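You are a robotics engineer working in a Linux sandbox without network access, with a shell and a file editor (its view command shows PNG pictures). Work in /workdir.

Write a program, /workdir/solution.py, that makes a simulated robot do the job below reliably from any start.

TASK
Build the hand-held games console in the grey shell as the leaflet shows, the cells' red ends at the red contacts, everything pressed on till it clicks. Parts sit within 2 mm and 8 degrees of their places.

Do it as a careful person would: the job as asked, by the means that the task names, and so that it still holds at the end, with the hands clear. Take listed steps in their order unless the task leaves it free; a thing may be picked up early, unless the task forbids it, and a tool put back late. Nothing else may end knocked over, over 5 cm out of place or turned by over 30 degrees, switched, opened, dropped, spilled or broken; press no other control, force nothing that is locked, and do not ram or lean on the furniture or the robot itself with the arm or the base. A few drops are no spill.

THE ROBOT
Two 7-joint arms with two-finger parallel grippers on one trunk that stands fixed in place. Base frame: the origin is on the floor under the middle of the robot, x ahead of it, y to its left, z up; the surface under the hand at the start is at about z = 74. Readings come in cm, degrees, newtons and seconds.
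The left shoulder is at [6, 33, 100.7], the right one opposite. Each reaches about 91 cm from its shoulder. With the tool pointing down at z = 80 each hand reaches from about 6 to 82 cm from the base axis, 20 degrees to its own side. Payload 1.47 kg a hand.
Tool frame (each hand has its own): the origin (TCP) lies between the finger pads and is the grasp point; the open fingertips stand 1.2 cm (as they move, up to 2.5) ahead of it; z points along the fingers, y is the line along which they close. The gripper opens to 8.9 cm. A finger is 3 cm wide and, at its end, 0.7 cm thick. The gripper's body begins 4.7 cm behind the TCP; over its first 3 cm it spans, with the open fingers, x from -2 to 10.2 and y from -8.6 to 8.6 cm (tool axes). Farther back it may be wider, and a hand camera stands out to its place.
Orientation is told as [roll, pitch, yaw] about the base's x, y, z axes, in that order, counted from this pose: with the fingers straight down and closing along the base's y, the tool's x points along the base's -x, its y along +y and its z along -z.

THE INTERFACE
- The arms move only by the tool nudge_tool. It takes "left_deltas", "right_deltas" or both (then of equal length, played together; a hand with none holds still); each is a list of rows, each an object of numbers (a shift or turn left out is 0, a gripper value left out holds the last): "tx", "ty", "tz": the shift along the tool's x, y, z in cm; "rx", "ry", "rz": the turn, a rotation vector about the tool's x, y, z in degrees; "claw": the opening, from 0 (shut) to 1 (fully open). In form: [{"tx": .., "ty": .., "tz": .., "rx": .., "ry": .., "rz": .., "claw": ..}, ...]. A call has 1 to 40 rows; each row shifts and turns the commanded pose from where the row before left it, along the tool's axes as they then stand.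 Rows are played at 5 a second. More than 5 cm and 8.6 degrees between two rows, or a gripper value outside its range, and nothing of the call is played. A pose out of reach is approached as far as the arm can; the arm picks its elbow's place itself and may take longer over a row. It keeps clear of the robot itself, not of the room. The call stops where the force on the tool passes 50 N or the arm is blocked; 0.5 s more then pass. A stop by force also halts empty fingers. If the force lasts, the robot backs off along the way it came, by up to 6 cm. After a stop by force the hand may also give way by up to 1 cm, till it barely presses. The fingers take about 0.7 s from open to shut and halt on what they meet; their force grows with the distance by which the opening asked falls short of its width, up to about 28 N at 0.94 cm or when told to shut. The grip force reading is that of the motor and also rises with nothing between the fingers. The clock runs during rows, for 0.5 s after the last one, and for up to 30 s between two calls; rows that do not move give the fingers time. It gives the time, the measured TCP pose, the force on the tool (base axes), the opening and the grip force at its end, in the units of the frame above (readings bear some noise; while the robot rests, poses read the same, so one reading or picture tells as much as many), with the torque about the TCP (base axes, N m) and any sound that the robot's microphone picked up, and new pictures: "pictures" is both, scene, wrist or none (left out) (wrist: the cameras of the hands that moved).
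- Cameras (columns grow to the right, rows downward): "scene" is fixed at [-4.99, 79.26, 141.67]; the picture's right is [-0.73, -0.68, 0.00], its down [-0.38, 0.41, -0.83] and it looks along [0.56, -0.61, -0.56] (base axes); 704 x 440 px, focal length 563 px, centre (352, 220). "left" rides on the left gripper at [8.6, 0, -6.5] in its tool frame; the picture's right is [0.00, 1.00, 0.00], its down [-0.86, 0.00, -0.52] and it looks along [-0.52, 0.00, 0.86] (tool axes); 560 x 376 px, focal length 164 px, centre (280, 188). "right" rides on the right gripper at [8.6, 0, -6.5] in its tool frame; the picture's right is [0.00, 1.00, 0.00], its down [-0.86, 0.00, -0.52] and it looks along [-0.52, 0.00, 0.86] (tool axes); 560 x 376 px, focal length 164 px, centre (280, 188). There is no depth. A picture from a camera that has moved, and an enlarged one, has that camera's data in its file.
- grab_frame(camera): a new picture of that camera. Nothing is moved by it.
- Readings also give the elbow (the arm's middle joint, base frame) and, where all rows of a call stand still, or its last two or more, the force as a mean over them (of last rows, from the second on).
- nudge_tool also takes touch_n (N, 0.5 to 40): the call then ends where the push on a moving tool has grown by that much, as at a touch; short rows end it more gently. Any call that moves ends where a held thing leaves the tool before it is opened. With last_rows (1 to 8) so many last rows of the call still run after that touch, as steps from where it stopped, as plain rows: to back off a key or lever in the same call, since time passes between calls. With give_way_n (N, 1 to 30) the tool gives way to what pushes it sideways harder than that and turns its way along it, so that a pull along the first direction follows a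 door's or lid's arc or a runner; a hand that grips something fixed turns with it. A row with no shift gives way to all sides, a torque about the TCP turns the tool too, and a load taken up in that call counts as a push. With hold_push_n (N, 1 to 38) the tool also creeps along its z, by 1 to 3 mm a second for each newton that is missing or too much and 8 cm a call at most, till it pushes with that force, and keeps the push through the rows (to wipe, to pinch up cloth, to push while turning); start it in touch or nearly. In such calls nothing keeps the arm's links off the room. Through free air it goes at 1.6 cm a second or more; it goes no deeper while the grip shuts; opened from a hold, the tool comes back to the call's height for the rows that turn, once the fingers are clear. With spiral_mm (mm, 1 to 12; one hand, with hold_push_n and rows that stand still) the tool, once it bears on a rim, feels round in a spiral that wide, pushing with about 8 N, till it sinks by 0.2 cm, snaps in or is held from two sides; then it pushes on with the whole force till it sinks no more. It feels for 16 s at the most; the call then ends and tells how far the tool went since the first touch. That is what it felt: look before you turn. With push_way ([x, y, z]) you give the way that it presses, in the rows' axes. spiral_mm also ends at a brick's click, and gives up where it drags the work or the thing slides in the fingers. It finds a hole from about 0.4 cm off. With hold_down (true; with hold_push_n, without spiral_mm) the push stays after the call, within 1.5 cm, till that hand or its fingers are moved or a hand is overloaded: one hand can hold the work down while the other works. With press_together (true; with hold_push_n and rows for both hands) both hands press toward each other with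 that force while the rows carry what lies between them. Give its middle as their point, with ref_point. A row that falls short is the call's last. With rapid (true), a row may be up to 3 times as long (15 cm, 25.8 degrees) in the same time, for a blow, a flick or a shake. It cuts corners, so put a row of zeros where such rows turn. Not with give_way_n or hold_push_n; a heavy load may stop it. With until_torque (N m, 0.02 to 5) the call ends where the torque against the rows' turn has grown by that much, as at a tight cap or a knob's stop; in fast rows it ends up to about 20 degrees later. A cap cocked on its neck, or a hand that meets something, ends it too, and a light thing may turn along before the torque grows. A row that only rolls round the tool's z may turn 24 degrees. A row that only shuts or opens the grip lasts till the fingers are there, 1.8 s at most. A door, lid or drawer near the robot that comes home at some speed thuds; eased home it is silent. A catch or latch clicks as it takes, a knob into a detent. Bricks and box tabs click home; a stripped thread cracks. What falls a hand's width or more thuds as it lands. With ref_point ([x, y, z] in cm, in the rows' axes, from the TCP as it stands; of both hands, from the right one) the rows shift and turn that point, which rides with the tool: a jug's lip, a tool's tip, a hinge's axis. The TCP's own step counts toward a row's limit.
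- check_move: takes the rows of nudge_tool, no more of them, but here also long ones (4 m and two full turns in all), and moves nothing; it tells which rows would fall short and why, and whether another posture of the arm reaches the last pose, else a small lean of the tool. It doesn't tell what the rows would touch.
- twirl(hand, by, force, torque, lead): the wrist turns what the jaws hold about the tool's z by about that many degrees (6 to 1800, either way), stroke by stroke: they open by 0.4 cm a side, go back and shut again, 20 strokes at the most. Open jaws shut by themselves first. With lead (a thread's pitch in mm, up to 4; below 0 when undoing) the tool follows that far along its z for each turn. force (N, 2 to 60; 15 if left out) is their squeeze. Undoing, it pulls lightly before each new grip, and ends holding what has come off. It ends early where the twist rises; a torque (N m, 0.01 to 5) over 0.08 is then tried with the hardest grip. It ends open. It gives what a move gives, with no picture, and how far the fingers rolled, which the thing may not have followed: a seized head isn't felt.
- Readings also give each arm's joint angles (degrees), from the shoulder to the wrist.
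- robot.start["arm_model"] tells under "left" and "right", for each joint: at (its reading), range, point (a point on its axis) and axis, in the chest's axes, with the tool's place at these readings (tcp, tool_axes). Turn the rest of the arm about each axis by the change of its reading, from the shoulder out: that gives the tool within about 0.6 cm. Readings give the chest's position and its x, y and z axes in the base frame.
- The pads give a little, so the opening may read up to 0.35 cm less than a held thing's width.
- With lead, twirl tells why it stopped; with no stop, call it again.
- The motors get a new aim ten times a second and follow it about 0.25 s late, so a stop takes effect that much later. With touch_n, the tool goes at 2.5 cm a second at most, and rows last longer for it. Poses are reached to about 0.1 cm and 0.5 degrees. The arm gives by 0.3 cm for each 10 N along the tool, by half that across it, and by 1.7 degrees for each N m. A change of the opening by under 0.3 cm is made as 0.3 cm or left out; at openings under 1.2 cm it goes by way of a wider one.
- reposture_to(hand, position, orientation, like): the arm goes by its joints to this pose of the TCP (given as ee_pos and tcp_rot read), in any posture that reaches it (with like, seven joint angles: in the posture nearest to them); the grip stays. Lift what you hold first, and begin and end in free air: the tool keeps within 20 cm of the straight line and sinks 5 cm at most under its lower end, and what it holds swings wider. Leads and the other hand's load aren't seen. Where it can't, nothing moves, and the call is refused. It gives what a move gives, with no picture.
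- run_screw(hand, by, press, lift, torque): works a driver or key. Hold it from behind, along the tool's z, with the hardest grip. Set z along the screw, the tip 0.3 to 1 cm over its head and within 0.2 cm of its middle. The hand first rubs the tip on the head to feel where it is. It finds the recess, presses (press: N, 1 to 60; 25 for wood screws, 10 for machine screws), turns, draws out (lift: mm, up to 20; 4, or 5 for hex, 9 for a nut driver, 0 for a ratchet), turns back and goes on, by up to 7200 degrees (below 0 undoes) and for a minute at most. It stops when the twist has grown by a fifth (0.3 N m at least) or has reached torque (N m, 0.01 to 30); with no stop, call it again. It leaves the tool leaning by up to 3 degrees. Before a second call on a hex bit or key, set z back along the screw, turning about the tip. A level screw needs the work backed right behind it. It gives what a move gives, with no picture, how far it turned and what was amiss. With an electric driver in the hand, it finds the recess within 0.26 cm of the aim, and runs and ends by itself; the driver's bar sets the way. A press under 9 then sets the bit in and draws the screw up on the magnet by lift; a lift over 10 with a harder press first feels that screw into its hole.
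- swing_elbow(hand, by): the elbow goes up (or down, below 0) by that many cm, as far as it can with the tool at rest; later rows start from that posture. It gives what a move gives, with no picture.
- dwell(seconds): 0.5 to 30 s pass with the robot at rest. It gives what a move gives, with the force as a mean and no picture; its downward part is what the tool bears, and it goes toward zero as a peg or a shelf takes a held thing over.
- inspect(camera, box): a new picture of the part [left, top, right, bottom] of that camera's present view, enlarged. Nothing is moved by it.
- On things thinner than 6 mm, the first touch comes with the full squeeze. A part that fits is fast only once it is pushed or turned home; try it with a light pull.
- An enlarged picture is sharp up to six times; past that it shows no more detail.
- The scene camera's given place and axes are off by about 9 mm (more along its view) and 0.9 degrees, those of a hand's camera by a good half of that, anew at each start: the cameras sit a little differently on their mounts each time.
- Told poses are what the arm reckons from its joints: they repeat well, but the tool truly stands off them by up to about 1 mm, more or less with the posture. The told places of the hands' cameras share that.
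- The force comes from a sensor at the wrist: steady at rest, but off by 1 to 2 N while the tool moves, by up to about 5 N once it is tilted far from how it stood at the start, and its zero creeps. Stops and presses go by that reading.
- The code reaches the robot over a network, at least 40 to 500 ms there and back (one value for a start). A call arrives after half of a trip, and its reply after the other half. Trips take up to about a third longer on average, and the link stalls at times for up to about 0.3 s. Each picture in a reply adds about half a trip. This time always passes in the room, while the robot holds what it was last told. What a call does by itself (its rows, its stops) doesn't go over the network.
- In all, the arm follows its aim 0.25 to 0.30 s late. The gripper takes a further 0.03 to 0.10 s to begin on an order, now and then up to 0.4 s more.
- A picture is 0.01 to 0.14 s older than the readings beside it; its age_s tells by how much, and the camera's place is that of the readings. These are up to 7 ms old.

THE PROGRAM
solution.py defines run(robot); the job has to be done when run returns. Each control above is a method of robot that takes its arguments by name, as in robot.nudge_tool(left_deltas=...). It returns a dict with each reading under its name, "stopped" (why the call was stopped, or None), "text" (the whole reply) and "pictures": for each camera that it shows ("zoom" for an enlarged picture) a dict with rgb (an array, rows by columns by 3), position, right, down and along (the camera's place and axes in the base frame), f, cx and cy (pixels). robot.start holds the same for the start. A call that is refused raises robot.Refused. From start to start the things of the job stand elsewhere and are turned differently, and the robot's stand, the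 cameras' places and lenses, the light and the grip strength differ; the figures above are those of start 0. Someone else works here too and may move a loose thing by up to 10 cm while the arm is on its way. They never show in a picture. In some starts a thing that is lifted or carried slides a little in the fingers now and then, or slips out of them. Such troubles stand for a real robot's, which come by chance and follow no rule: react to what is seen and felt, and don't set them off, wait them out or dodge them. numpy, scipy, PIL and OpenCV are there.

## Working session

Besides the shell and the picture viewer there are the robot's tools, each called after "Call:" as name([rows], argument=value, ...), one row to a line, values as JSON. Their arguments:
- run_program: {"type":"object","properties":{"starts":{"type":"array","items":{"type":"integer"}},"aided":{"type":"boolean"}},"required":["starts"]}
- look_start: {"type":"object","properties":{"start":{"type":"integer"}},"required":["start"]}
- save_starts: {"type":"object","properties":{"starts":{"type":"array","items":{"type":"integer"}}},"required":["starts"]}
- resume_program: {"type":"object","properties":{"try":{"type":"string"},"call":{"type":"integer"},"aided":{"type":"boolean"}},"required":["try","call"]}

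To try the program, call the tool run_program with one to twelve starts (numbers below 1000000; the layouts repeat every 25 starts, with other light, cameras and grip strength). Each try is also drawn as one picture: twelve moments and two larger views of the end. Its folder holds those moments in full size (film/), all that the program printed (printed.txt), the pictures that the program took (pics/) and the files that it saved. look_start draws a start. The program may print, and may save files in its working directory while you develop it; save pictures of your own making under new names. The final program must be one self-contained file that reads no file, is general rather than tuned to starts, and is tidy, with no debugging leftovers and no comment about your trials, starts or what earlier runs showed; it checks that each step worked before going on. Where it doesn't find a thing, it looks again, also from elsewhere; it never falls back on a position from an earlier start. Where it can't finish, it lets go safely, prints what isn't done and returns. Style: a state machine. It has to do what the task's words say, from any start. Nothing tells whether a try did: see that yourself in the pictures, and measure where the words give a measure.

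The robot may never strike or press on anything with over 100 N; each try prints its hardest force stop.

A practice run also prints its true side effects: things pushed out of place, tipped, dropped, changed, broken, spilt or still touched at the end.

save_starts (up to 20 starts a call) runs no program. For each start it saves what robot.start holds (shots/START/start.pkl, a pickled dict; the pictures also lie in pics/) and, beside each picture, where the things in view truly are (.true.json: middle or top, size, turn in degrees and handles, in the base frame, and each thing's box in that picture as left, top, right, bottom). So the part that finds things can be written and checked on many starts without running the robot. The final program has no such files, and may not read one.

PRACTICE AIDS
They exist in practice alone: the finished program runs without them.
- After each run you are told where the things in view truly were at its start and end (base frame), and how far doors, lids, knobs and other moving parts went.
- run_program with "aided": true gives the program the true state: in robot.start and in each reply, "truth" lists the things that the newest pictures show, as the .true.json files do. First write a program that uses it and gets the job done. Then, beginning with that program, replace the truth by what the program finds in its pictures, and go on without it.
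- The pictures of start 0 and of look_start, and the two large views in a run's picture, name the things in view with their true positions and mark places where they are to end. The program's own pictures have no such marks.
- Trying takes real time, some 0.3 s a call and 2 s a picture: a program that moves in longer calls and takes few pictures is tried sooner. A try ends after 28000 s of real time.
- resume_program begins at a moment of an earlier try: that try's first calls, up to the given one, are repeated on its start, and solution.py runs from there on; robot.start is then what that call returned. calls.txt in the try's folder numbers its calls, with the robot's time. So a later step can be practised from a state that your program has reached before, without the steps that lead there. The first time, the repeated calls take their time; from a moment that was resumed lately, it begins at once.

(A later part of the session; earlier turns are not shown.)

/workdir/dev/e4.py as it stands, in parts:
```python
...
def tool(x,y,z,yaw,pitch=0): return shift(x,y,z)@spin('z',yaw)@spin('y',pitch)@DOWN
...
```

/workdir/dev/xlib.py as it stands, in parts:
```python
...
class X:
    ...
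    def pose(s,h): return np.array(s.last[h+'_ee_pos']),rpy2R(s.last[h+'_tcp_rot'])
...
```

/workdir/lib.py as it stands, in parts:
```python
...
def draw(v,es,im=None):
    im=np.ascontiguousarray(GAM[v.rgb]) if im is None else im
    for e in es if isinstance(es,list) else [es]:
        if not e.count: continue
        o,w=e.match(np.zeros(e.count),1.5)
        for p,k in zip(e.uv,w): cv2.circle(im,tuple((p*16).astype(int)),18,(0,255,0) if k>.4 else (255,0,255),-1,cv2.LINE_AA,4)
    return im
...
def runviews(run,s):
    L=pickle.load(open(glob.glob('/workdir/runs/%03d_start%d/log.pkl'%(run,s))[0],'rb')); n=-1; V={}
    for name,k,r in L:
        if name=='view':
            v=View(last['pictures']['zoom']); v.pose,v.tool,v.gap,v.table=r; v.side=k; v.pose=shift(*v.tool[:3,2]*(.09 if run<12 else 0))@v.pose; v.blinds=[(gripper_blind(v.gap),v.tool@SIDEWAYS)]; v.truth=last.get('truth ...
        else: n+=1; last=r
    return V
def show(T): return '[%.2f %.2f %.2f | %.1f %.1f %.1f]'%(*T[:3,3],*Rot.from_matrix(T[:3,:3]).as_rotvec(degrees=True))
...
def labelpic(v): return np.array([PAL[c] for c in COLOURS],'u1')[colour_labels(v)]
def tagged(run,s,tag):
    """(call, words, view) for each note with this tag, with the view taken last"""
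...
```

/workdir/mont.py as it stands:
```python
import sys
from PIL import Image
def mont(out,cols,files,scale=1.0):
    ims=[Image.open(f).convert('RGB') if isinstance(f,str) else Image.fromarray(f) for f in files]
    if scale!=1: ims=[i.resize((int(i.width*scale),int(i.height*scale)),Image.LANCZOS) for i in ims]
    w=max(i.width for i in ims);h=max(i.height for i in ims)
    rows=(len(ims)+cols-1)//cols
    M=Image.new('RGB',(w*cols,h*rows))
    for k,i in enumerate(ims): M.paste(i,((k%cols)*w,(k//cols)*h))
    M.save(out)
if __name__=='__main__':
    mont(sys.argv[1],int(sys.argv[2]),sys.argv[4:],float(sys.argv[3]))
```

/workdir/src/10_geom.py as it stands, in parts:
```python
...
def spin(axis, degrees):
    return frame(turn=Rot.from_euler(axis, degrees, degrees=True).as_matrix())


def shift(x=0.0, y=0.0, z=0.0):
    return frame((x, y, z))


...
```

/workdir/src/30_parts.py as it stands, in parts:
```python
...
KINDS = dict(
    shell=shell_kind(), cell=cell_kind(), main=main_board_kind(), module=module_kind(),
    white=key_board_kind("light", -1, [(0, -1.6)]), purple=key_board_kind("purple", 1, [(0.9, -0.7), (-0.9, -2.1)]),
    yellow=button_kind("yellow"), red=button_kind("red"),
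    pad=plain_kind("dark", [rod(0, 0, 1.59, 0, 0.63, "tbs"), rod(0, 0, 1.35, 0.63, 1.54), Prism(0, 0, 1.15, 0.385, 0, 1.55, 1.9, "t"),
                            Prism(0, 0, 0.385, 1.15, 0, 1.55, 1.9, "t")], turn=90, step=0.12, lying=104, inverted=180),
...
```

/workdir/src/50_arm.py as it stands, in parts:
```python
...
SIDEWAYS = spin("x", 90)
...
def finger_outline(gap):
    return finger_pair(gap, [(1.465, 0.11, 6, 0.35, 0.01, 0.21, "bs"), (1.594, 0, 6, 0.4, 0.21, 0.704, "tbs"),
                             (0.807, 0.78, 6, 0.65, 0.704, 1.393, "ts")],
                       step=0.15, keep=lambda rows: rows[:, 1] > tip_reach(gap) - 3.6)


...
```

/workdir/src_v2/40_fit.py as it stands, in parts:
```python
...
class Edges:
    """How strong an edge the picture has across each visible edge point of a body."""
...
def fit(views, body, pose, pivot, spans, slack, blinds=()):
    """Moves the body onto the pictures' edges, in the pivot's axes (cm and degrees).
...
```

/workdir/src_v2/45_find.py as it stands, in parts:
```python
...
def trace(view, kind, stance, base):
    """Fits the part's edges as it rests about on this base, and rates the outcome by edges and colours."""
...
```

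```bash
cd /workdir; cat src/65_plan.py src/40_fit.py; cat lib.py
```

```text
# ---------------------------------------------------------------- choosing grips and places

# hold is the tool's pose in the axes of the part's base; goal is where that base is to go. Without a grip, the part is raked along.
Plan = namedtuple("Plan", "cost hand grip hold gap goal")


def fingertips(gap):
    a = np.radians([0, 30, 60, 90])
    x, back = np.r_[0, 0.4, 0.8, 1.2 + 0.4 * np.sin(a), 1.6], np.r_[0, 0, 0, 0.4 - 0.4 * np.cos(a), 1.5]
    side = [(u, gap / 2 + v, tip_reach(gap) - w) for u, w in zip(x, back) for v in (0, 0.36, 0.72)]
    side += [(u, gap / 2 + 1.4, tip_reach(gap) - w) for u, w in ((0, 0.85), (0.4, 0.9), (0.8, 1.3), (0.8, 2.8))]
    return np.vstack([np.array(side) * (u, v, 1) for u, v in CORNERS])


def gripper_points(gap):
    """Points on the outside of the fingers, their links, the camera and the gripper's body."""
    tip = tip_reach(gap)
    links = [(2 * u, v * (gap / 2 + out), tip - back) for u, v in CORNERS for out, back in ((1.5, 3.5), (2.4, 4.6), (4.2, 7))]
    camera = [(x, y, z) for x, z in ((4, -4.7), (7, -4.7), (10.3, -4.7), (10.3, -9)) for y in (-4, 0, 4)]
    body = [(r * math.cos(a), r * math.sin(a), z) for r, z in ((4.5, -7.7), (5.5, -13), (5.5, -19)) for a in np.arange(8) * math.pi / 4]
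    return np.vstack([fingertips(gap), links, camera, body])


def holding(grip, turn, pitch=0, roll=0, along=0):
    """The tool's pose for this grip, in the axes of the part's base. Leaning fingers grip with their low corners."""
    pose = spin("y", pitch) @ spin("x", roll) @ DOWN @ shift(z=-tip_reach(grip.width))
    tips = carry(pose, np.vstack([fingertips(grip.width), fingertips(grip.width + 1)]))
    corner = np.average(tips[:, 0], weights=np.exp(-2 * tips[:, 2]))
    height = (grip.floor if pitch or roll else grip.tip) - tips[:, 2].min()
    return shift(grip.x, grip.y, height) @ spin("z", turn) @ shift(along - corner) @ pose


def shifting_grips(thing):
    return SHIFTING_GRIPS.get((thing.name, thing.stance), [GRIPS[thing.name]])


def cheapest(plans):
    return min((plan for plan in plans if plan and plan.cost < math.inf), key=lambda plan: plan.cost, default=None)


class Planner:
    """Weighs hands, grips and places. Tool poses that have failed in the present step count against a plan."""

    def __init__(self, bench, hands):
        self.bench, self.hands, self.failed = bench, hands, []

    def strain(self, hand, pose, bend=42):
        """How awkward a pose is for the arm; infinite where it is out of reach, out of the arm's lane or near a wall."""
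        y = pose[1, 3] if hand.side == "left" else 10 - pose[1, 3]
        if y < -10 or pose[0, 3] < 20 or norm(pose[:3, 3] - WRIST * pose[:3, 2] - hand.chain.shoulder) > 73:
            return math.inf
        joints = hand.chain.solve(pose)
        if joints is None or joints[3] < bend or abs(joints[4]) > 80 or joints[5] < 12 or abs(joints[6]) > 160:
            return math.inf
        points = hand.chain.forward(joints)[1]
        if points[3, 1] < -35 or points[4, 1] < -38 or not self.bench.clears(points[4] + 7 * np.vstack([np.eye(3), -np.eye(3)])):
            return math.inf
        return (max(0, abs(joints[6]) - 130) / 30 + max(0, 65 - joints[3]) / 25 + max(0, 25 - joints[5]) / 15
                + max(0, abs(joints[4]) - 40) / 40 + max(0, 10 - y) / 40)

    def cost(self, hand, pose, gap, blocks, room=0.25, bend=42):
        """What speaks against bringing the tool straight down to this pose."""
        points = carry(pose, gripper_points(gap))
        free = distances(points, blocks).min()
        if free < room or not self.bench.clears(points):
            return math.inf
        failures = sum(other is hand and norm(at[:3, 3] - pose[:3, 3]) < 2 and angle_between(at, pose) < 12 for other, at in self.failed)
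        return self.strain(hand, pose, bend) + self.strain(hand, shift(z=5) @ pose, bend - 8) / 4 + 0.3 / (free + 0.1) + 3 * failures

    def pick(self, thing, base, hand, grip, hold):
        """The cheapest way of taking the part with this hold, among openings of the fingers."""
        blocks = self.bench.blocks(thing, *[t for t in self.bench.things if t.name == "rest" and thing.name == "cell"])
        for extra, gap in ((0, grip.width + 1.5), (1, grip.width + 0.8)):
            cost = self.cost(hand, base @ hold, gap, blocks)
            if cost < math.inf:
                return Plan(cost + extra, hand, grip, hold, gap, None)
        return Plan(math.inf, hand, grip, hold, None, None)

    def seatings(self, thing, seat):
        """For each hand and turn of the grip, the cheapest of the part's like turns on its seat."""
        grip, costs, table = GRIPS[thing.name], {}, {}
        blocks = np.vstack([self.bench.blocks(thing, self.bench.shell), *(part.blocks() for part in self.bench.built()[1:])])
        for hand, turn in itertools.product(self.hands, grip.turns):
            options = []
            for like in range(0, 360, 360 if thing.name == "cell" else thing.kind.turn or 15):
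                key = hand, (turn + like) % 360
                if key not in costs:
                    costs[key] = self.cost(hand, seat @ holding(grip, key[1]), grip.width + 0.6, blocks, 0.0, 50)
                options.append((costs[key], like))
            cost, like = min(options)
            if cost < math.inf:
                table[hand, turn] = cost, seat @ spin("z", like)
        return table

    def direct(self, thing, base, seatings):
        """The best plan that takes the part from this base straight to its seat, if there is one."""
        grip, plans = GRIPS[thing.name], []
        for (hand, turn), (cost, goal) in seatings.items():
            plan = self.pick(thing, base, hand, grip, holding(grip, turn))
            swing = abs(hand.chain.split(base @ plan.hold)[1] - hand.chain.split(goal @ plan.hold)[1])
            plans.append(plan._replace(cost=plan.cost + cost + swing / 400, goal=goal))
        return cheapest(plans)

    def picks(self, thing):
        """Ways of taking the part only to set it down again, the more upright ones first."""
        leans = sorted(itertools.product((0, 10, -10, 20, -20, 28, -28, 35, -35), (0, 6, -6)), key=lambda l: abs(l[0]) + 3 * abs(l[1]))
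        plans, limit, own = [], math.inf, thing.blocks(np.eye(4))
        grips = list(enumerate(shifting_grips(thing)))
        if self.bench.perched(thing) and thing.stance == "lying":
            grips += [(6, grip._replace(tip=grip.tip + 0.7, floor=grip.floor + 0.6)) for _, grip in grips]
        for pitch, roll in leans:
            effort = (abs(pitch) + 3 * abs(roll)) / 15
            if effort > limit:
                break
            for rank, grip in grips:
                slide = grip.slide if pitch else max(grip.slide, 0.9)
                for hand, turn, along in itertools.product(self.hands, grip.turns if abs(roll) <= grip.roll else (), {0, slide, -slide}):
                    plan = self.pick(thing, thing.base, hand, grip, holding(grip, turn, pitch, roll, along))
                    if plan.cost < math.inf and distances(carry(plan.hold, fingertips(plan.gap)), own).min() > 0.08:
                        plans.append(plan._replace(cost=plan.cost + effort + 0.5 * bool(along) + 0.5 * rank))
                        limit = min(limit, plans[-1].cost)
        return sorted(plans, key=lambda p: p.cost)

    def spots(self, thing, near):
        """Free places on the table for the part, the handiest first."""
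        x, y = np.meshgrid(np.arange(28, 70, 2.0), np.arange(-26, 50, 2.0))
        points = np.c_[x.ravel(), y.ravel(), np.full(x.size, self.bench.level)]
        room = np.minimum(distances(points, self.bench.blocks(thing)), self.bench.inland[self.bench.grid.cell(points)] - 3) - thing.kind.radius
        cost = norm(points[:, :2] - near, axis=1) / 8 + np.maximum(0, 4 - room) + np.maximum(0, 40 - points[:, 0]) / 4
        return [frame(points[k]) for k in np.argsort(cost) if room[k] > 1]

    def landings(self, thing, plan, near):
        """The plan with goals on free places, the handiest first."""
        blocks = self.bench.blocks(thing)
        for spot in self.spots(thing, near)[:12]:
            goals = [spot @ spin("z", turn) for turn in range(0, 360, 30)]
            costs = [self.cost(plan.hand, goal @ plan.hold, plan.gap, blocks, 0.8) for goal in goals]
            yield from (plan._replace(goal=goals[k]) for k in np.argsort(costs)[:5] if costs[k] < math.inf)

    def staging(self, thing, seatings):
        """A plan that brings the part to a place from which it can go on, if there is one."""
        for pick in self.picks(thing)[:6]:
            shared = not any(hand is pick.hand for hand, _ in seatings)
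            for plan in self.landings(thing, pick, (52, 5 if shared else 28 if pick.hand.side == "left" else -16)):
                if self.direct(thing, plan.goal, seatings) if thing.stance == thing.mounting else self.tipping(thing, plan.goal):
                    return plan
        return None

    def tipping(self, thing, base):
        """A plan that tips a round part from its head onto its side, or from its side onto its foot, if there is one."""
        grip, blocks = shifting_grips(thing)[0], self.bench.blocks(thing)
        hold, tipped = holding(grip, 180, -14, along=-1.07), spin("y", -74)
        lowest = min(carry(tipped @ hold, fingertips(grip.width))[:, 2].min(), carry(tipped @ thing.rest, thing.kind.hull)[:, 2].min())
        for plan in sorted((self.pick(thing, base, hand, grip, hold) for hand in self.hands), key=lambda p: p.cost):
            if plan.cost == math.inf:
                break
            for spot in self.spots(thing, (48, 20 if plan.hand.side == "left" else -12))[:25]:
                goals = [spot @ spin("z", turn) @ shift(z=0.02 - lowest) @ tipped for turn in range(0, 360, 20)]
                costs = [self.cost(plan.hand, goal @ hold, plan.gap, blocks, 1.0) for goal in goals]
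                if min(costs) < 2:
                    return plan._replace(goal=goals[np.argmin(costs)])
        return None

    def raking(self, thing):
        """A plan that reaches over a far part and draws it nearer across the table, if there is one."""
        bench, centre, plans = self.bench, thing.base[:3, 3], []
        gap = min(2.0, thing.kind.radius - 0.6)
        hands = [hand for hand in self.hands if norm((centre - hand.chain.shoulder)[:2]) > 66 and not bench.perched(thing)]
        for hand, aside, pitch in itertools.product(hands, (0, 20, -20, 40, -40), (15, 30, 45)):
            axes = frame(centre) @ spin("z", hand.chain.bearing(centre) + aside)
            pull = shift(*-np.clip(norm((centre - hand.chain.shoulder)[:2]) - 66, 6, 14) * axes[:3, 0])
            swept = np.vstack([carry(thing.base, thing.footprint()) + t * pull[:3, 3] for t in np.linspace(0, 1, 12)])
            room = min(distances(swept, bench.blocks(thing)).min(), bench.inland[bench.grid.cell(swept)].min())
            edge = carry(inv(axes) @ thing.base @ thing.rest, thing.kind.hull)[:, 0].max()
            for beyond in (1, 2, 3, 4) if room > 0.5 else ():
                pose = axes @ holding(Grip((), edge + beyond, 0, gap, 0.15, 0.15), 180, pitch)
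                cost = self.cost(hand, pose, gap, bench.blocks(), 0.4) + self.strain(hand, pull @ pose) + abs(aside) / 30 + 1 / room
                plans.append(Plan(3 + cost + beyond / 4, hand, None, inv(thing.base) @ pose, gap, pull @ thing.base))
        return cheapest(plans)

    def shell_plan(self):
        """A plan that sets the shell down where both hands can work on all of it."""
        bench, shell = self.bench, self.bench.shell
        cells = bench.grid.place(*np.indices(bench.grid.shape))[::2, ::2]
        room = np.array([distances(row, bench.blocks(shell)) for row in cells]).repeat(2, 0).repeat(2, 1)
        room = np.minimum(room[:bench.grid.shape[0], :bench.grid.shape[1]], bench.inland)
        x, y = np.meshgrid(np.arange(28, 66, 1.0), np.arange(-6, 17, 1.0))
        spots, options = np.c_[x.ravel(), y.ravel(), np.full(x.size, bench.level)], []
        for turn in range(0, 360, 10):
            points = spots[:, None] + carry(spin("z", turn), shell.footprint())
            free = room[bench.grid.cell(points)].min(1)
            cost = 5 / free.clip(0.01, 4) + np.maximum((42 - spots[:, 0]) / 4, (spots[:, 0] - 46) / 15).clip(0) + np.abs(spots[:, 1] - 4) / 12
            for hand, end in itertools.product(self.hands, (-9, 0, 9)):
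                seat = spots + carry(spin("z", turn), [end, 0, 0])
                away = seat - hand.chain.shoulder
                roll = (turn - np.degrees(np.arctan2(away[:, 1], away[:, 0]))) % 90
                cost += 0.2 * (np.minimum(roll, 90 - roll) < 22) + 2 * (norm(away[:, :2], axis=1) > 68) + (np.abs(seat[:, 1] - 5) > 13)
            options += [(cost[k], frame(spots[k]) @ spin("z", turn)) for k in np.argsort(cost)[:8] if free[k] > 1]
        picks, blocks = self.picks(shell)[:4], bench.blocks(shell)
        plans = [plan._replace(goal=goal, cost=cost + plan.cost / 2 + self.cost(plan.hand, goal @ plan.hold, plan.gap, blocks) / 2
                               + angle_between(goal, shell.base) / 600)
                 for cost, goal in sorted(options, key=lambda o: o[0])[:30] for plan in picks]
        return cheapest(plans)

    def lookout(self, hands, spot, side):
        """One of these hands and a pose from which its camera sees all round the spot, a little from one side."""
        for hand, (back, lean), aside in itertools.product(hands, ((7, 10), (12, 20), (18, 32)), (0, 40, -40)):
            axes = shift(*spot[:2], self.bench.level) @ spin("z", hand.chain.bearing(spot) + aside)
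            pose = axes @ shift(-back, side, 15) @ spin("y", -lean) @ spin("z", 180) @ DOWN
            if self.cost(hand, pose, FULL_GAP, self.bench.blocks()) < math.inf:
                return hand, pose
        return None, None


# ---------------------------------------------------------------- pictures and edge fitting

class View:
    """A picture with its camera pose (axes: right, down, along)."""

    def __init__(self, picture, correction=np.eye(4)):
        axes = np.array([picture["right"], picture["down"], picture["along"]]).T
        self.told = frame(picture["position"], Rot.from_matrix(axes).as_matrix())
        self.pose = self.told @ correction
        self.f, self.centre = picture["f"], np.array([picture["cx"], picture["cy"]]) - 0.5
        self.rgb = picture["rgb"]
        self.size = np.array(self.rgb.shape[1::-1])
        r, g, b = np.log(cv2.GaussianBlur(self.rgb.astype("f"), (0, 0), 0.8) + 12).transpose(2, 0, 1)
        self.tones = np.dstack([(r + g + b) / 3, 2.5 * (g - r), 2.5 * (g - b)])
        self.grain = max(float(np.median(norm(self.tones[2::3, 2::3] - self.tones[2::3, :-2:3], axis=2))) / 2, 0.004)
        self.blinds, self.table, self.labels = [], None, None

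    def project(self, points):
        v = (points - self.pose[:3, 3]) @ self.pose[:3, :3]
        return v[..., :2] / np.maximum(v[..., 2:], 0.1) * self.f + self.centre, v[..., 2]

    def shows(self, points, blinds=(), margin=3):
        uv, depth = self.project(points)
        ok = (depth > 1) & (uv > margin).all(1) & (uv < self.size - 1 - margin).all(1)
        for body, pose in [*self.blinds, *blinds]:
            if ok.any():
                back = inv(pose)
                ok[ok] = ~body.hides(carry(back, points[ok]), carry(back, self.pose[:3, 3]))
        return ok


class Edges:
    """How strong an edge the picture has across each visible edge point of a body."""

    def __init__(self, view, body, pose, reach, blinds=()):
        rows = body.edges(carry(inv(pose), view.pose[:3, 3]))
        points = carry(pose, rows[:, :3])
        ok = view.shows(points, [(body, pose), *blinds])
        self.rows, self.points = rows[ok], points[ok]
        self.count = len(self.points)
        if not self.count:
            return
        self.uv, depth = view.project(self.points)
        along = view.project(self.points + 0.01 * self.rows[:, 3:6] @ pose[:3, :3].T)[0] - self.uv
        along /= norm(along, axis=1)[:, None] + 1e-9
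        self.normal = along[:, ::-1] * (1, -1)
        slope = np.c_[self.normal * view.f, -(self.normal * (self.uv - view.centre)).sum(1)] / depth[:, None]
        self.slope = slope @ view.pose[:3, :3].T
        self.scale = float(np.median(norm(self.slope, axis=1)))
        self.half = int(np.clip(reach * self.scale, 5, 120))
        line = self.uv[:, None] + np.arange(-self.half - 2, self.half + 3)[:, None] * self.normal[:, None]
        profile = 0
        for side in (-3, -1.5, 0, 1.5, 3):
            at = (line + side * min(1, self.scale / 25) * along[:, None]).astype("f")
            profile = profile + cv2.remap(view.tones, at, None, cv2.INTER_LINEAR, borderMode=cv2.BORDER_REPLICATE) / 5
        rise = norm(profile[:, 2:] - profile[:, :-2], axis=2) / 2
        a, b, c = rise[:, :-2], rise[:, 1:-1], rise[:, 2:]
        self.strength = (b >= a) * (b > c) * b ** 2 / (b ** 2 + (2.5 * view.grain) ** 2)
        self.strength *= np.sqrt(b / (ndimage.maximum_filter1d(b, 9, axis=1) + 1e-9))
        self.strength[b < 1.3 * view.grain] = 0
        self.offset = np.arange(-self.half, self.half + 1) + (a - c) / np.minimum(2 * (a - 2 * b + c), -1e-9)

    def jacobian(self, pivot):
        """Pixels that each point moves across its edge for a small twist in the pivot's axes."""
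        axes = pivot[:3, :3]
        return np.c_[self.slope @ axes, np.cross(self.points - pivot[:3, 3], self.slope) @ axes]

    def match(self, moved, width):
        """Offset and weight of the likeliest edge for each point, once it has moved so far."""
        weight = self.strength * np.exp(-0.5 * ((self.offset - moved[:, None]) / width) ** 2)
        pick = np.arange(self.count), weight.argmax(1)
        return self.offset[pick], weight[pick]


def scan(terms, spans):
    """The twist on a grid within the spans that brings most points of the (edges, jacobian) terms onto edges."""
    travel = spans * np.sqrt((np.vstack([jacobian for _, jacobian in terms]) ** 2).mean(0))
    pitch = 2.0
    while np.prod(2 * np.round(travel / pitch) + 1) > 16000:
        pitch *= 1.15
    grid = np.array(list(itertools.product(*[np.arange(-n, n + 1) * s / max(n, 1)
                                             for s, n in zip(spans, np.round(travel / pitch))])), "f")
    k, score = np.arange(-int(2 * pitch), int(2 * pitch) + 1), 0
    for edges, jacobian in terms:
        every = max(1, edges.count * len(terms) // 260)
        near = ndimage.grey_dilation(edges.strength[::every], structure=-0.5 * (k[None] / pitch) ** 2, mode="constant")
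        near = np.pad(near - 0.7 * near.mean(1, keepdims=True), ((0, 0), (1, 1))).astype("f")
        index = (grid @ jacobian[::every].T.astype("f") + edges.half + 1.5).astype(np.int32).clip(0, near.shape[1] - 1)
        score = score + near.ravel()[index + np.arange(len(near), dtype=np.int32) * near.shape[1]].mean(1)
    return grid[score.argmax()].astype(float), pitch


def settle(terms, stiffness, bias, widths):
    """Robust least squares over (edges, jacobian) terms, held toward bias by the stiffness."""
    step = np.zeros(len(stiffness))
    for width in widths:
        A, b = np.diag(stiffness), stiffness * bias
        for edges, jacobian in terms:
            offset, weight = edges.match(jacobian @ step, width)
            A, b = A + (jacobian.T * weight) @ jacobian, b + jacobian.T @ (weight * offset)
        step = np.linalg.solve(A, b)
    return step


Fit = namedtuple("Fit", "pose score count")


def fit(views, body, pose, pivot, spans, slack, blinds=()):
    """Moves the body onto the pictures' edges, in the pivot's axes (cm and degrees).

    It is searched for within the spans; slack tells how far each way of moving is plausible.
    """
    def terms_at(place, axes, reach):
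        found = [Edges(view, body, place, reach, blinds) for view in views]
        return [(edges, edges.jacobian(axes)) for edges in found if edges.count >= 10]

    units = np.array([1, 1, 1, *[math.pi / 180] * 3])
    spans, stiffness = np.array(spans) * units, 4 / (np.array(slack) * units + 1e-6) ** 2
    terms = terms_at(pose, pivot, 1.3 * norm(spans[:3]) + 4 * norm(spans[3:]))
    if not terms:
        return Fit(pose, 0.0, 0)
    total, pitch = scan(terms, spans)
    for widths in ((pitch, pitch, 2.0, 1.5), (1.5, 1.2, 1.0, 1.0), ()):
        here = pivot @ twist(total)
        moved = here @ inv(pivot) @ pose
        terms = terms_at(moved, frame(here[:3, 3], pivot[:3, :3]), 3 * pitch / terms[0][0].scale)
        if not terms:
            return Fit(pose, 0.0, 0)
        total = total + settle(terms, stiffness, -total, widths)
    weights = np.concatenate([edges.match(np.zeros(edges.count), 1.2)[1] for edges, _ in terms])
    return Fit(moved, float(weights.mean()), len(weights))
import pickle,sys,time,glob,json
for f in sorted(glob.glob('/workdir/src/[0-8]*.py')): exec(compile(open(f).read(),f,'exec'))
from mont import mont
np.set_printoptions(precision=3,suppress=True,linewidth=170)
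GAM=(255*(np.arange(256)/255)**0.6).astype('u1')
def draw(v,es,im=None):
    im=np.ascontiguousarray(GAM[v.rgb]) if im is None else im
    for e in es if isinstance(es,list) else [es]:
        if not e.count: continue
        o,w=e.match(np.zeros(e.count),1.5)
        for p,k in zip(e.uv,w): cv2.circle(im,tuple((p*16).astype(int)),18,(0,255,0) if k>.4 else (255,0,255),-1,cv2.LINE_AA,4)
    return im
def runlog(n):
    d=glob.glob('/workdir/runs/%03d_*'%n)[0]; return pickle.load(open(d+'/log.pkl','rb'))
def toolpose(r,side):
    return frame(r[side+'_ee_pos'],Rot.from_euler('xyz',r[side+'_tcp_rot'],degrees=True).as_matrix())@DOWN
def dimjac(e,P,pose):
    J=np.zeros((e.count,len(P),7)); g=e.slope@pose[:3,:3]
    for j,(row,s) in enumerate(zip(e.rows,g)):
        k=int(row[6]); p=P[k]; L=int(row[7]); d=row[:2]-(p.x,p.y)
        if L: n=np.array([row[4],-row[3]])
        else:
            n=d-np.sign(d)*(p.hx-p.r,p.hy-p.r); n=n/(norm(n)+1e-9)
        J[j,k,0],J[j,k,1]=s[0],s[1]
        if L==ord('i'): J[j,k,6]=-s[:2]@n
        if p.r==p.hx==p.hy: J[j,k,2]=s[:2]@n
        else:
            J[j,k,2]=s[0]*np.sign(d[0]); J[j,k,3]=s[1]*np.sign(d[1])
        if L==ord('b'): J[j,k,4]=s[2]
        elif L: J[j,k,5]=s[2]
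    return J.reshape(e.count,-1)
def survey_views(s,run=9):
    L=pickle.load(open('/workdir/runs/%03d_start%d/log.pkl'%(run,s),'rb')); cal={k:r for n,k,r in L if n=='cal'}
    off={h:L[0][2]['pictures'][h]['position']-(toolpose(L[0][2],h)@MOUNT)[:3,3] for h in cal}
    V=[];T={}
    for n,k,r in L:
        if n=='cal': continue
        for t in r.get('truth') or []: T[(t['name'],round(t['centre'][0]),round(t['centre'][1]))]=t
        if n=='inspect' and k['box'][1]==0:
            h=k['camera']; p=r['pictures']['zoom']; v=View(dict(p,position=p['position']-off[h]),cal[h]); v.blinds=[(gripper_blind(8.88),v.told@inv(MOUNT)@SIDEWAYS)]; V.append(v)
    return V,list(T.values())
KIND={'grey console shell':'shell','green main board':'main','white key board':'white','purple key board':'purple','teal lithium cell':'cell','blue computer module':'module','black direction pad':'pad','red button':'red','yellow button':'yellow','orange grip cover':'orange','cream grip cover':'cream','black screen cover':'screen','grey thumb cap':'cap','cream cell rest':'rest'}
def runviews(run,s):
    L=pickle.load(open(glob.glob('/workdir/runs/%03d_start%d/log.pkl'%(run,s))[0],'rb')); n=-1; V={}
    for name,k,r in L:
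        if name=='view':
            v=View(last['pictures']['zoom']); v.pose,v.tool,v.gap,v.table=r; v.side=k; v.pose=shift(*v.tool[:3,2]*(.09 if run<12 else 0))@v.pose; v.blinds=[(gripper_blind(v.gap),v.tool@SIDEWAYS)]; v.truth=last.get('truth'); V[n]=v
        else: n+=1; last=r
    return V
def show(T): return '[%.2f %.2f %.2f | %.1f %.1f %.1f]'%(*T[:3,3],*Rot.from_matrix(T[:3,:3]).as_rotvec(degrees=True))
PAL=dict(table=(90,130,100),dark=(40,40,40),light=(230,230,230),cream=(230,210,160),green=(0,150,0),teal=(0,200,200),blue=(0,0,255),purple=(150,0,200),red=(255,0,0),yellow=(255,255,0),orange=(255,130,0),unseen=(0,0,0))
def labelpic(v): return np.array([PAL[c] for c in COLOURS],'u1')[colour_labels(v)]
def tagged(run,s,tag):
    """(call, words, view) for each note with this tag, with the view taken last"""
    V=runviews(run,s); out=[]; n=None; title=None
    for l in open(glob.glob('/workdir/runs/%03d_start%d/calls.log'%(run,s))[0]):
        w=l.split()
        if l[0]=='#' and w[2]=='inspe': n=int(w[0][1:])
        if w[0]=='>' and w[1]==tag: out.append((n,w[2:],V[n]))
    return out
```

```bash
cd /workdir; ls runs/017_start34 runs/017_start34/pics | head -60; cat ins.py | head -30; cat dev/log.py
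```

```text
runs/017_start34:
calls.log
calls.txt
film
film.png
log.pkl
pics
printed.txt
solution.py
states.pkl

runs/017_start34/pics:
000_left.json
000_left.png
000_right.json
000_right.png
000_scene.json
000_scene.png
004_zoom.json
004_zoom.png
005_zoom.json
005_zoom.png
006_zoom.json
006_zoom.png
008_zoom.json
008_zoom.png
010_zoom.json
010_zoom.png
014_zoom.json
014_zoom.png
015_zoom.json
015_zoom.png
016_zoom.json
016_zoom.png
018_zoom.json
018_zoom.png
020_zoom.json
020_zoom.png
022_zoom.json
022_zoom.png
025_zoom.json
025_zoom.png
027_zoom.json
027_zoom.png
031_zoom.json
031_zoom.png
036_zoom.json
036_zoom.png
038_zoom.json
038_zoom.png
042_zoom.json
042_zoom.png
047_zoom.json
047_zoom.png
049_zoom.json
049_zoom.png
053_zoom.json
053_zoom.png
058_zoom.json
058_zoom.png
import sys,re,glob
L=open(glob.glob('runs/%03d_start%s/calls.log'%(int(sys.argv[1]),sys.argv[2]))[0]).read().split('\n'); o=''
for i,l in enumerate(L):
    w=l.split()
    if not w: continue
    if w[0]=='>':
        k=w[1]
        if k=='=====': print(o); o=L[i-2].split()[0]+' '+' '.join(w[2:])+':'
        elif k in('touch','low','spiral'): o+=' %s %s'%(k,l[l.index('[')+1:l.index('|')].strip().replace(' ',','))
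        elif k=='push': o+=' %sN(%s) %s'%(w[2],re.search(r'F\[.*, (.*?)\]',L[i-1])[1],l[l.index('[')+1:l.index('|')].split()[2])+(' '+L[i-1].split('heard:')[1].split(' rt')[0].split('|')[0].upper() if 'heard' in L[i-1] else '')
        elif k=='after': o+=' after %s %s'%(w[2],l[l.index('[')+1:l.index('|')].strip().replace(' ',','))
        elif k in('MISHAP','NOT','search','tip'): o+=' <'+l[5:110]+'>'
    elif 'heard' in l and 'hold_push' not in l: o+=' {%s %s}'%(w[0],l.split('heard:')[1].split(' rt')[0])
print(o)

import pickle as _pk, time as _time, sys
class _Log:
    def __init__(s,r): s._r=r; s.start=r.start; s.Refused=r.Refused; s.n=0; s.log=[('start',{},r.start)]; s.t=0; s.f=open('calls.log','w')
    def __getattr__(s,name):
        def call(**k):
            t=_time.time()
            try: r=getattr(s._r,name)(**k)
            except s.Refused as e:
                print('#%d+ %s REFUSED %s %s'%(s.n,name,e,np.round(k.get('position',0),1)),file=s.f,flush=True); raise
            s.n+=1; s.log.append((name,k,r)); s.t=r.get('time',s.t)
            h='left' if 'left_deltas' in k else 'right' if 'right_deltas' in k else k.get('hand')
            o={a:(round(b,2) if isinstance(b,float) else b) for a,b in k.items() if 'deltas' not in a and a not in('position','like','orientation','box','hand')}
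            m='#%d t%.1f %s %s'%(s.n,s.t,name[:5],o or '')
            if h and h+'_ee_pos' in r:
                std=('time','left_','right_','chest','left joints','right joints','stops so far','truth')
                m+=' %s n%d %s %s F%s g%.2f/%.0f J3 %.0f J7 %.0f'%(h[0],len(k.get(h+'_deltas',[])),r[h+'_ee_pos'],r[h+'_tcp_rot'],r[h+'_wrist_force'],r[h+'_finger_gap'],r[h+'_grasp_force'],r[h+'_joint angles'][2],r[h+'_joint angles'][6])
                m+=' '+' | '.join(l for l in r['text'].split('\n') if not l.startswith(std))
            print(m,'rt%.1f'%(_time.time()-t),file=s.f,flush=True)
            return r
        return call
    def note(s,*a): print('   >',*a,file=s.f,flush=True)
    def save(s): _pk.dump(s.log,open('log.pkl','wb'))
np.set_printoptions(precision=2,suppress=True,linewidth=170)
STATES={}
def run(robot):
    robot=_Log(robot)
    try: go(robot)
    finally: robot.save(); _pk.dump(STATES,open('states.pkl','wb'))
def show(T): return '[%.2f %.2f %.2f | %.1f %.1f %.1f]'%(*T[:3,3],*Rot.from_matrix(T[:3,:3]).as_rotvec(degrees=True))
def dump(job):
    b=job.bench
    return dict(hands=[(h.correction,h.table,h.told_offset) for h in job.hands],things=[(t.stance,t.base,t.fixed,t.lost,t.stances) for t in b.things],relief=b.relief.astype('f2'),inland=b.inland.astype('f2'),n=len(job.steps),shell=job.shell_set)
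_choose=Job.choose
def _c(job):
    r=job.hands[0].robot; STATES[r.n]=dump(job); r.note('choose at',r.n); return _choose(job)
Job.choose=_c
def resumed(robot,run,call):
    d='/workdir/runs/%s/'%run; S=_pk.load(open(d+'states.pkl','rb'))[call]; start=_pk.load(open(d+'log.pkl','rb'))[0][2]
    now=robot.start; robot.start=start; job=Job(robot); b=job.bench; robot.n=call
    for h,x in zip(job.hands,S['hands']): h.correction,h.table,h.told_offset=x; h.calibrated=True; h.play([{}])
    for t,x in zip(b.things,S['things']): t.stance,t.base,t.fixed,t.lost,t.stances=x
    b.relief,b.inland=S['relief'].astype(float),S['inland'].astype(float); job.steps=STEPS[len(STEPS)-S['n']:]; job.shell_set=S['shell']
    survey=job.survey
    def first(): job.survey=survey; return job.choose
    job.survey=first
    return job
```

```bash
cd /workdir; cat > t.py <<'E'
from lib import *
L=tagged(17,34,'relocate')
S=pickle.load(open('runs/017_start34/states.pkl','rb')); print(list(S))
n,w,v=L[0]
base=S[list(S)[0]]['things'][0][1]; print(show(base))
k=KINDS['shell']
s=trace(v,k,'upright',base); print(s.score,s.edge,show(s.base))
e=Edges(v,k.body,s.base,0.2); print(e.count, v.grain, v.rgb.shape)
mont('v/a.png',2,[v.rgb,draw(v,e),labelpic(v)],0.8)
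print([t for t in v.truth if 'shell' in t['name']])
E
python t.py
```

```text
[24, 27, 33, 36, 42, 45, 71]
[67.30 12.88 74.00 | -0.0 -0.0 -90.2]
0.624761517327496 0.40938508270183077 [67.68 12.60 74.00 | -0.0 -0.0 -89.0]
1030 0.008194436319172382 (376, 560, 3)
[{'name': 'grey console shell', 'centre': [67.9, 13.0, 75.4], 'size': [22.6, 9.2, 2.8], 'yaw': -89.0, 'tilt': 0, 'foot_top_z': [74.0, 76.8]}]
```

View /workdir/v/a.png

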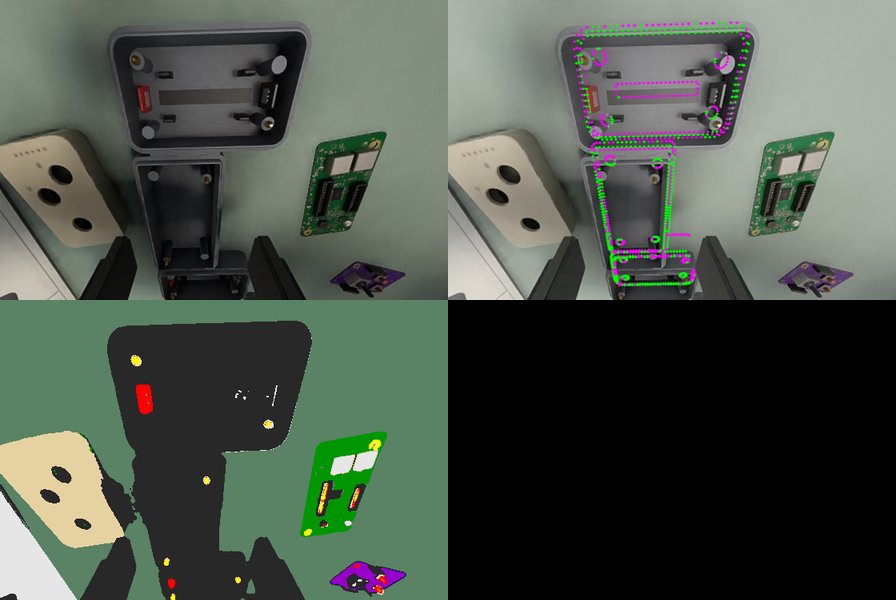

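```bash
cd /workdir; cat > t.py <<'E'
from lib import *
L=tagged(17,34,'relocate')
S=pickle.load(open('runs/017_start34/states.pkl','rb'))
k=KINDS['shell']
T=shift(67.9,13,74)@spin('z',-89)
for n,w,v in L[:1]:
  base=S[list(S)[0]]['things'][0][1]
  for b in (base,T):
    for sp in (0.3,0.6,1.0):
        t=time.time(); f=fit([v],k.body,b,b,(sp,sp,0,0,0,6),(1,1,0,0,0,12)); print(sp,round(f.score,2),show(f.pose),time.time()-t)
  f=fit([v],k.body,T,T,(.3,.3,.3,2,2,2),(1,1,1,5,5,5)); print(f.score,show(f.pose))
for h in S[24]['hands']: print(show(h[0]),h[2])
E
python t.py; cat src/50_arm.py; grep -n "calib" runs/017_start34/calls.log
```

```text
0.3 0.41 [67.68 12.60 74.00 | -0.0 -0.0 -89.0] 0.05563759803771973
0.6 0.42 [67.72 12.60 74.00 | -0.0 -0.0 -88.8] 0.059354543685913086
1.0 0.41 [67.75 12.59 74.00 | 0.0 -0.0 -88.6] 0.06871914863586426
0.3 0.39 [67.72 12.82 74.00 | -0.0 -0.0 -88.8] 0.05702519416809082
0.6 0.43 [68.57 12.59 74.00 | 0.0 -0.0 -88.2] 0.06037116050720215
1.0 0.41 [68.46 12.61 74.00 | -0.0 -0.0 -89.1] 0.06656002998352051
0.41364932870580595 [67.77 12.69 73.68 | -1.6 -0.5 -89.3]
[-0.32 0.29 -0.30 | -0.1 0.1 -0.4] [ 0.   -0.04  0.04]
[0.02 0.12 -0.55 | -0.0 -0.0 0.0] [ 0.1  -0.07 -0.04]


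# ---------------------------------------------------------------- arms

DOWN = spin("y", 180)
MOUNT = frame((8.6, 0, -6.5), Rot.from_matrix([[0, -0.856, -0.517], [1, 0, 0], [0, -0.517, 0.856]]).as_matrix())
SIDEWAYS = spin("x", 90)
FULL_GAP, WRIST = 8.89, 26.9


def tip_reach(gap):
    """How far the fingertips stand ahead of the TCP at this opening."""
    return math.sqrt(5.5 ** 2 - (gap / 2 - 0.9) ** 2) - 3.05


def finger_pair(gap, layers, **options):
    """Both fingers in SIDEWAYS axes, from layers of (half width, set-back, length, corner, inner, outer, edges)."""
    prisms = []
    for half, back, length, corner, inner, outer, edges in layers:
        plan = 0, tip_reach(gap) - back - length / 2, half, length / 2, corner
        prisms += [Prism(*plan, gap / 2 + inner, gap / 2 + outer, edges),
                   Prism(*plan, -gap / 2 - outer, -gap / 2 - inner, edges.translate(str.maketrans("tb", "bt")))]
    return Body(prisms, **options)


def finger_outline(gap):
    return finger_pair(gap, [(1.465, 0.11, 6, 0.35, 0.01, 0.21, "bs"), (1.594, 0, 6, 0.4, 0.21, 0.704, "tbs"),
                             (0.807, 0.78, 6, 0.65, 0.704, 1.393, "ts")],
                       step=0.15, keep=lambda rows: rows[:, 1] > tip_reach(gap) - 3.6)


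def gripper_blind(gap):
    return finger_pair(gap, [(1.7, 0, 6, 0.4, -0.06, 0.85, ""), (1, 0.7, 6, 0.5, 0, 1.55, ""), (2, 4.1, 6, 0, -0.3, 2.8, ""),
                             (2, 5.2, 6, 0, -2.5, 4.8, ""), (2.5, tip_reach(gap) + 4.2, 9, 0, -gap / 2, 9, "")])


class Chain:
    """Kinematics of one arm, kept with its elbow up and its third joint at the given swivel."""

    def __init__(self, model, chest, swivel):
        self.swivel = swivel
        self.zero = np.radians(model["at"])
        self.points = np.array(model["point"]) + chest
        self.axes = np.array(model["axis"]) / norm(model["axis"], axis=1)[:, None]
        self.cross = [np.cross(np.eye(3), a) for a in self.axes]
        self.home = frame(np.array(model["tcp"]) + chest, Rot.from_matrix(np.array(model["tool_axes"]).T).as_matrix())
        self.shoulder, self.sense = self.points[0], np.sign(self.axes[0, 2])

    def forward(self, joints):
        R, t, points, axes = np.eye(3), np.zeros(3), [], []
        for p, a, K, d in zip(self.points, self.axes, self.cross, np.radians(joints) - self.zero):
            points.append(R @ p + t)
            axes.append(R @ a)
            S = np.eye(3) + math.sin(d) * K + (1 - math.cos(d)) * K @ K
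            R, t = R @ S, t + R @ (p - S @ p)
        return frame(t, R) @ self.home, np.array(points), np.array(axes)

    def bearing(self, point):
        return heading(point - self.shoulder)

    def split(self, pose):
        """A tool's lean (rotation vector) and its roll, 0 to 360 degrees from the camera facing the shoulder."""
        z = pose[:3, 2]
        axis = np.array([z[1], -z[0], 0])
        lean = axis / (norm(axis) + 1e-9) * math.acos(np.clip(-z[2], -1, 1))
        x = Rot.from_rotvec(-lean).apply(pose[:3, 0])
        return lean, (heading(-x) - self.bearing(pose[:3, 3])) % 360

    def join(self, point, lean, roll):
        return frame(point, Rot.from_rotvec(lean).as_matrix()) @ spin("z", roll + self.bearing(point)) @ DOWN

    def within_reach(self, pose):
        """The pose, drawn toward the shoulder as far as the arm's length asks."""
        out = pose[:3, 3] - WRIST * pose[:3, 2] - self.shoulder
        excess = norm(out[:2]) - math.sqrt(71.5 ** 2 - out[2] ** 2)
        return shift(*-max(excess, 0) * out[:2] / norm(out[:2])) @ pose

    def solve(self, pose):
        roll = self.split(pose)[1]
        joints = np.array([self.sense * self.bearing(pose[:3, 3]), 25, self.swivel, 100, 0, 55, self.sense * (180 - roll)])
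        free = [0, 1, 3, 4, 5, 6]
        for _ in range(20):
            T, points, axes = self.forward(joints)
            error = np.r_[pose[:3, 3] - T[:3, 3], 20 * Rot.from_matrix(pose[:3, :3] @ T[:3, :3].T).as_rotvec()]
            if np.abs(error).max() < 0.05:
                return joints
            J = np.c_[np.cross(axes, T[:3, 3] - points), 20 * axes].T[:, free]
            step = np.degrees(np.linalg.solve(J.T @ J + 0.5 * np.eye(6), J.T @ error))
            joints[free] += step * min(1, 25 / np.abs(step).max())
        return None


class Mishap(Exception):
    """A move didn't end as it should."""


class Dropped(Mishap):
    """The held part has left the fingers."""


# What a hand holds: the part, its base in the tool's axes, and the opening of the fingers on it.
Load = namedtuple("Load", "thing base width")


class Hand:
    """One arm with its gripper and camera."""

    def __init__(self, robot, side):
        self.robot, self.side = robot, side
        self.chain = Chain(robot.start["arm_model"][side], np.array(robot.start["chest position"]), -12 if side == "right" else 0)
        self.read(robot.start)
        self.told_offset = robot.start["pictures"][side]["position"] - (self.pose @ MOUNT)[:3, 3]
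        self.correction, self.calibrated, self.table = np.eye(4), False, None
        self.load, self.clicked = None, False

    def read(self, reply):
        turn = Rot.from_euler("xyz", reply[self.side + "_tcp_rot"], degrees=True).as_matrix()
        self.pose = frame(reply[self.side + "_ee_pos"], turn) @ DOWN
        self.gap, self.joints = reply[self.side + "_finger_gap"], np.array(reply[self.side + "_joint angles"])
        self.force = np.array(reply[self.side + "_wrist_force"])

    def take(self, reply, feeling):
        """Reads the reply to a move; tells whether a touch, or a pressed part coming free of the fingertips, cut it short."""
        self.read(reply)
        stopped = reply["stopped"] or ""
        self.clicked |= any(sound in reply.get("heard", "") for sound in ("snap", "click"))
        if self.load and ("left the tool" in stopped or self.gap < self.load.width - 0.6):
            raise Dropped(self.load.thing.name)
        if stopped and not feeling and "left the tool" not in stopped:
            raise Mishap(stopped)
        return bool(stopped)

    def play(self, rows, **feel):
        try:
            return any(self.take(self.robot.nudge_tool(**{self.side + "_deltas": rows[k:k + 40]}, **feel), bool(feel))
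                       for k in range(0, len(rows), 40))
        except self.robot.Refused as refusal:
            raise Mishap(str(refusal)) from refusal

    def line(self, start, goal, stride, turn=7.0):
        """Poses along a straight way, rolling the way round that the wrist allows."""
        (lean0, roll0), (lean1, roll1) = self.chain.split(start), self.chain.split(goal)
        if angle_between(start, goal) < 12:
            roll1 = roll0 + wrap(roll1 - roll0)
        p0, p1 = start[:3, 3], goal[:3, 3]
        swing = abs(roll1 - roll0 + self.chain.bearing(p1) - self.chain.bearing(p0))
        least = math.ceil(max(norm(p1 - p0) / stride, (swing + math.degrees(norm(lean1 - lean0))) / turn, 0.01))
        for n in (least, 2 * least, 4 * least):
            poses = [self.chain.join(p0 + t * (p1 - p0), lean0 + t * (lean1 - lean0), roll0 + t * (roll1 - roll0))
                     for t in np.arange(1, n + 1) / n]
            if max(map(angle_between, [start, *poses], poses)) < 1.2 * turn:
                break
        return poses

    def move(self, goal, stride=1.5, gap=None, **feel):
        """Goes straight to the pose; tells whether a touch ended the move."""
        poses, rows = [self.pose, *self.line(self.pose, goal, stride)], []
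        for before, after in zip(poses, poses[1:]):
            step = inv(before) @ after
            values = np.r_[step[:3, 3], Rot.from_matrix(step[:3, :3]).as_rotvec(degrees=True)]
            rows.append(dict(zip(("tx", "ty", "tz", "rx", "ry", "rz"), map(float, values))))
        if gap is not None:
            rows[0]["claw"] = min(1.0, gap / FULL_GAP)
        stopped = self.play(rows, **feel)
        return self.move(goal, stride, gap) if stopped and not feel else stopped

    def swing(self, goal, clear, splits=3):
        """Goes to the pose by the joints, which keeps the elbow up, in as many legs as it takes to stay clear."""
        joints = self.chain.solve(goal)
        if joints is None:
            return self.move(goal, 3.0)
        way = (self.chain.forward(self.joints + t * (joints - self.joints))[0] for t in np.linspace(0, 1, 18)[1:-1])
        if splits and not all(map(clear, way)):
            line = self.line(self.pose, goal, 0.5)
            self.swing(line[len(line) // 2], clear, splits - 1)
            return self.swing(goal, clear, splits - 1)
        turn = Rot.from_matrix((goal @ DOWN)[:3, :3]).as_euler("xyz", degrees=True)
        try:
            reply = self.robot.reposture_to(hand=self.side, position=goal[:3, 3].tolist(), orientation=turn.tolist(), like=joints.tolist())
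        except self.robot.Refused:
            return self.move(goal, 3.0)
        return self.take(reply, False)

    def near(self, pose, distance, angle):
        return norm(pose[:3, 3] - self.pose[:3, 3]) < distance and angle_between(pose, self.pose) < angle

    def grip(self, gap):
        self.play([{"claw": min(1.0, gap / FULL_GAP)}])

    def push(self, force, **feel):
        self.play([{}] * 5, hold_push_n=force, **feel)

    def carried(self):
        """Where the held part is."""
        return self.pose @ self.load.base @ self.load.thing.rest

    def snap(self, box):
        picture = self.robot.inspect(camera=self.side, box=[float(v) for v in box])["pictures"]["zoom"]
        view = View(dict(picture, position=picture["position"] - self.told_offset), self.correction)
        self.pose = view.told @ inv(MOUNT)
        view.blinds, view.table = [(gripper_blind(self.gap), self.pose @ SIDEWAYS)], self.table
        self.robot.log.append(("view", self.side, (view.pose, self.pose, self.gap, self.table)))  # DEV
        return view

    def look(self, points, margin=0.0):
        """A picture enlarged to hold these points."""
        v = carry(inv(self.pose @ MOUNT @ self.correction), points)
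        depth = np.maximum(v[:, 2:], 1)
        uv, pad = 164 * v[:, :2] / depth + (280, 188), 164 * margin / depth
        low, high = (uv - pad).min(0).clip(0, (560, 376)), (uv + pad).max(0).clip(0, (560, 376))
        half = np.array([280, 188]) * max(((high - low) / (560, 376)).max(), 1 / 6)
        middle = ((low + high) / 2).clip(half, (560, 376) - half)
        return self.snap([*middle - half, *middle + half])

    def calibrate(self):
        """Finds how the camera sits on its mount from the outline of the open fingers."""
        view = self.snap((125, 140, 435, 348))
        view.blinds, pose = [], self.pose @ SIDEWAYS
        found = fit([view], finger_outline(self.gap), pose, view.pose, (1.8, 1.8, 1.8, 0, 0, 0), (2, 2, 2, 0.35, 0.35, 0.35))
        self.calibrated = found.score > 0.5
        if self.calibrated:
            self.correction = inv(view.told) @ pose @ inv(found.pose) @ view.pose
```

```bash
cd /workdir; cat > t.py <<'E'
from lib import *
V=runviews(17,34); print(list(V))
ims=[]
for n in (4,14):
    v=V[n]; v.blinds=[]; pose=v.tool@SIDEWAYS; body=finger_outline(v.gap)
    f=fit([v],body,pose,v.pose,(1.8,1.8,1.8,0,0,0),(2,2,2,.35,.35,.35)); print(n,f.score,f.count,show(inv(v.told)@pose@inv(f.pose)@v.pose),v.f,v.gap)
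    ims.append(draw(v,Edges(v,body,f.pose,.2)))
mont('v/a.png',2,ims,1)
E
python t.py; head -30 runs/017_start34/calls.log | cut -c1-200
```

```text
[3, 4, 5, 7, 9, 12, 13, 14, 16, 18, 20, 22, 24, 27, 31, 33, 36, 40, 42, 45, 49, 51, 54, 56, 58, 61, 63, 65, 67, 69, 71, 73, 75]
4 0.0 0 [-0.36 0.27 -0.27 | -0.1 0.1 -0.4] 280.1 8.87
14 0.5457737030377311 147 [-0.05 0.23 -0.56 | 0.0 0.0 0.1] 248.3 8.87
#1 t3.6 repos  l n0 [41.93, 47.98, 97.04] [0.0, 0.2, -179.8] F[0.2, 0.3, 0.1] g8.87/0 J3 -2 J7 -22  rt3.6
#2 t7.8 repos  r n0 [42.05, -20.0, 97.0] [0.2, -0.1, 179.8] F[0.1, -0.2, 0.0] g8.87/0 J3 -10 J7 23  rt3.5
#3 t7.8 inspe {'camera': 'right'} rt1.3
#4 t7.8 inspe {'camera': 'right'} rt0.7
#5 t7.8 inspe {'camera': 'right'} rt0.7
#6 t9.3 repos  r n0 [53.05, -19.98, 95.96] [0.0, 9.7, 179.9] F[0.5, 0.3, -0.4] g8.87/0 J3 -12 J7 19  rt1.0
#7 t9.3 inspe {'camera': 'right'} rt0.7
#8 t10.7 repos  r n0 [66.0, -19.94, 94.33] [-0.2, 25.6, -179.8] F[-0.3, 0.2, -0.3] g8.87/0 J3 -13 J7 18  rt1.2
#9 t10.7 inspe {'camera': 'right'} rt0.8
#10 t12.4 repos  r n0 [43.99, -32.05, 97.01] [0.0, 0.1, 179.9] F[0.2, -0.2, 0.0] g8.87/0 J3 -12 J7 5  rt1.5
#11 t14.5 repos  l n0 [41.95, 7.94, 97.02] [0.0, 0.2, -180.0] F[0.0, 0.1, 0.1] g8.87/0 J3 1 J7 35  rt2.5
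#12 t14.5 inspe {'camera': 'left'} rt1.4
#13 t14.5 inspe {'camera': 'left'} rt0.8
#14 t14.5 inspe {'camera': 'left'} rt0.7
#15 t15.9 repos  l n0 [53.08, 8.06, 95.97] [0.2, 9.7, -180.0] F[-0.2, 0.5, 0.2] g8.87/0 J3 -1 J7 33  rt1.1
#16 t15.9 inspe {'camera': 'left'} rt0.7
#17 t17.2 repos  l n0 [65.96, 8.05, 94.35] [-0.3, 25.7, -180.0] F[-0.9, -0.3, -0.4] g8.87/0 J3 -0 J7 38  rt1.3
#18 t17.2 inspe {'camera': 'left'} rt0.8
#19 t19.0 repos  l n0 [65.97, 38.04, 94.4] [0.2, 26.0, -180.0] F[-0.9, -0.2, 0.3] g8.87/0 J3 0 J7 -9  rt1.8
#20 t19.0 inspe {'camera': 'left'} rt0.9
#21 t20.5 repos  l n0 [52.97, 38.03, 96.08] [-0.2, 10.1, 179.9] F[-0.4, 0.0, 0.1] g8.87/0 J3 -1 J7 -7  rt1.1
#22 t20.5 inspe {'camera': 'left'} rt1.2
#23 t22.5 repos  l n0 [42.09, 37.99, 96.95] [-0.2, 0.1, 179.9] F[0.7, 0.1, 0.0] g8.87/0 J3 -1 J7 -7  rt1.6
#24 t22.5 inspe {'camera': 'left'} rt1.0
   > shell upright False [67.30 12.88 74.00 | -0.0 -0.0 -90.2]
   > cell lying False [68.63 42.54 74.00 | 0.0 0.0 -96.7]
   > cell lying False [45.19 37.65 74.00 | -0.0 0.0 106.5]
   > main upright False [56.48 10.34 74.00 | -0.0 0.0 -79.2]
   > module upright False [45.95 -7.98 74.00 | 0.0 0.0 -70.4]
   > white upright False [72.14 32.54 74.00 | 0.0 0.0 80.8]
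```

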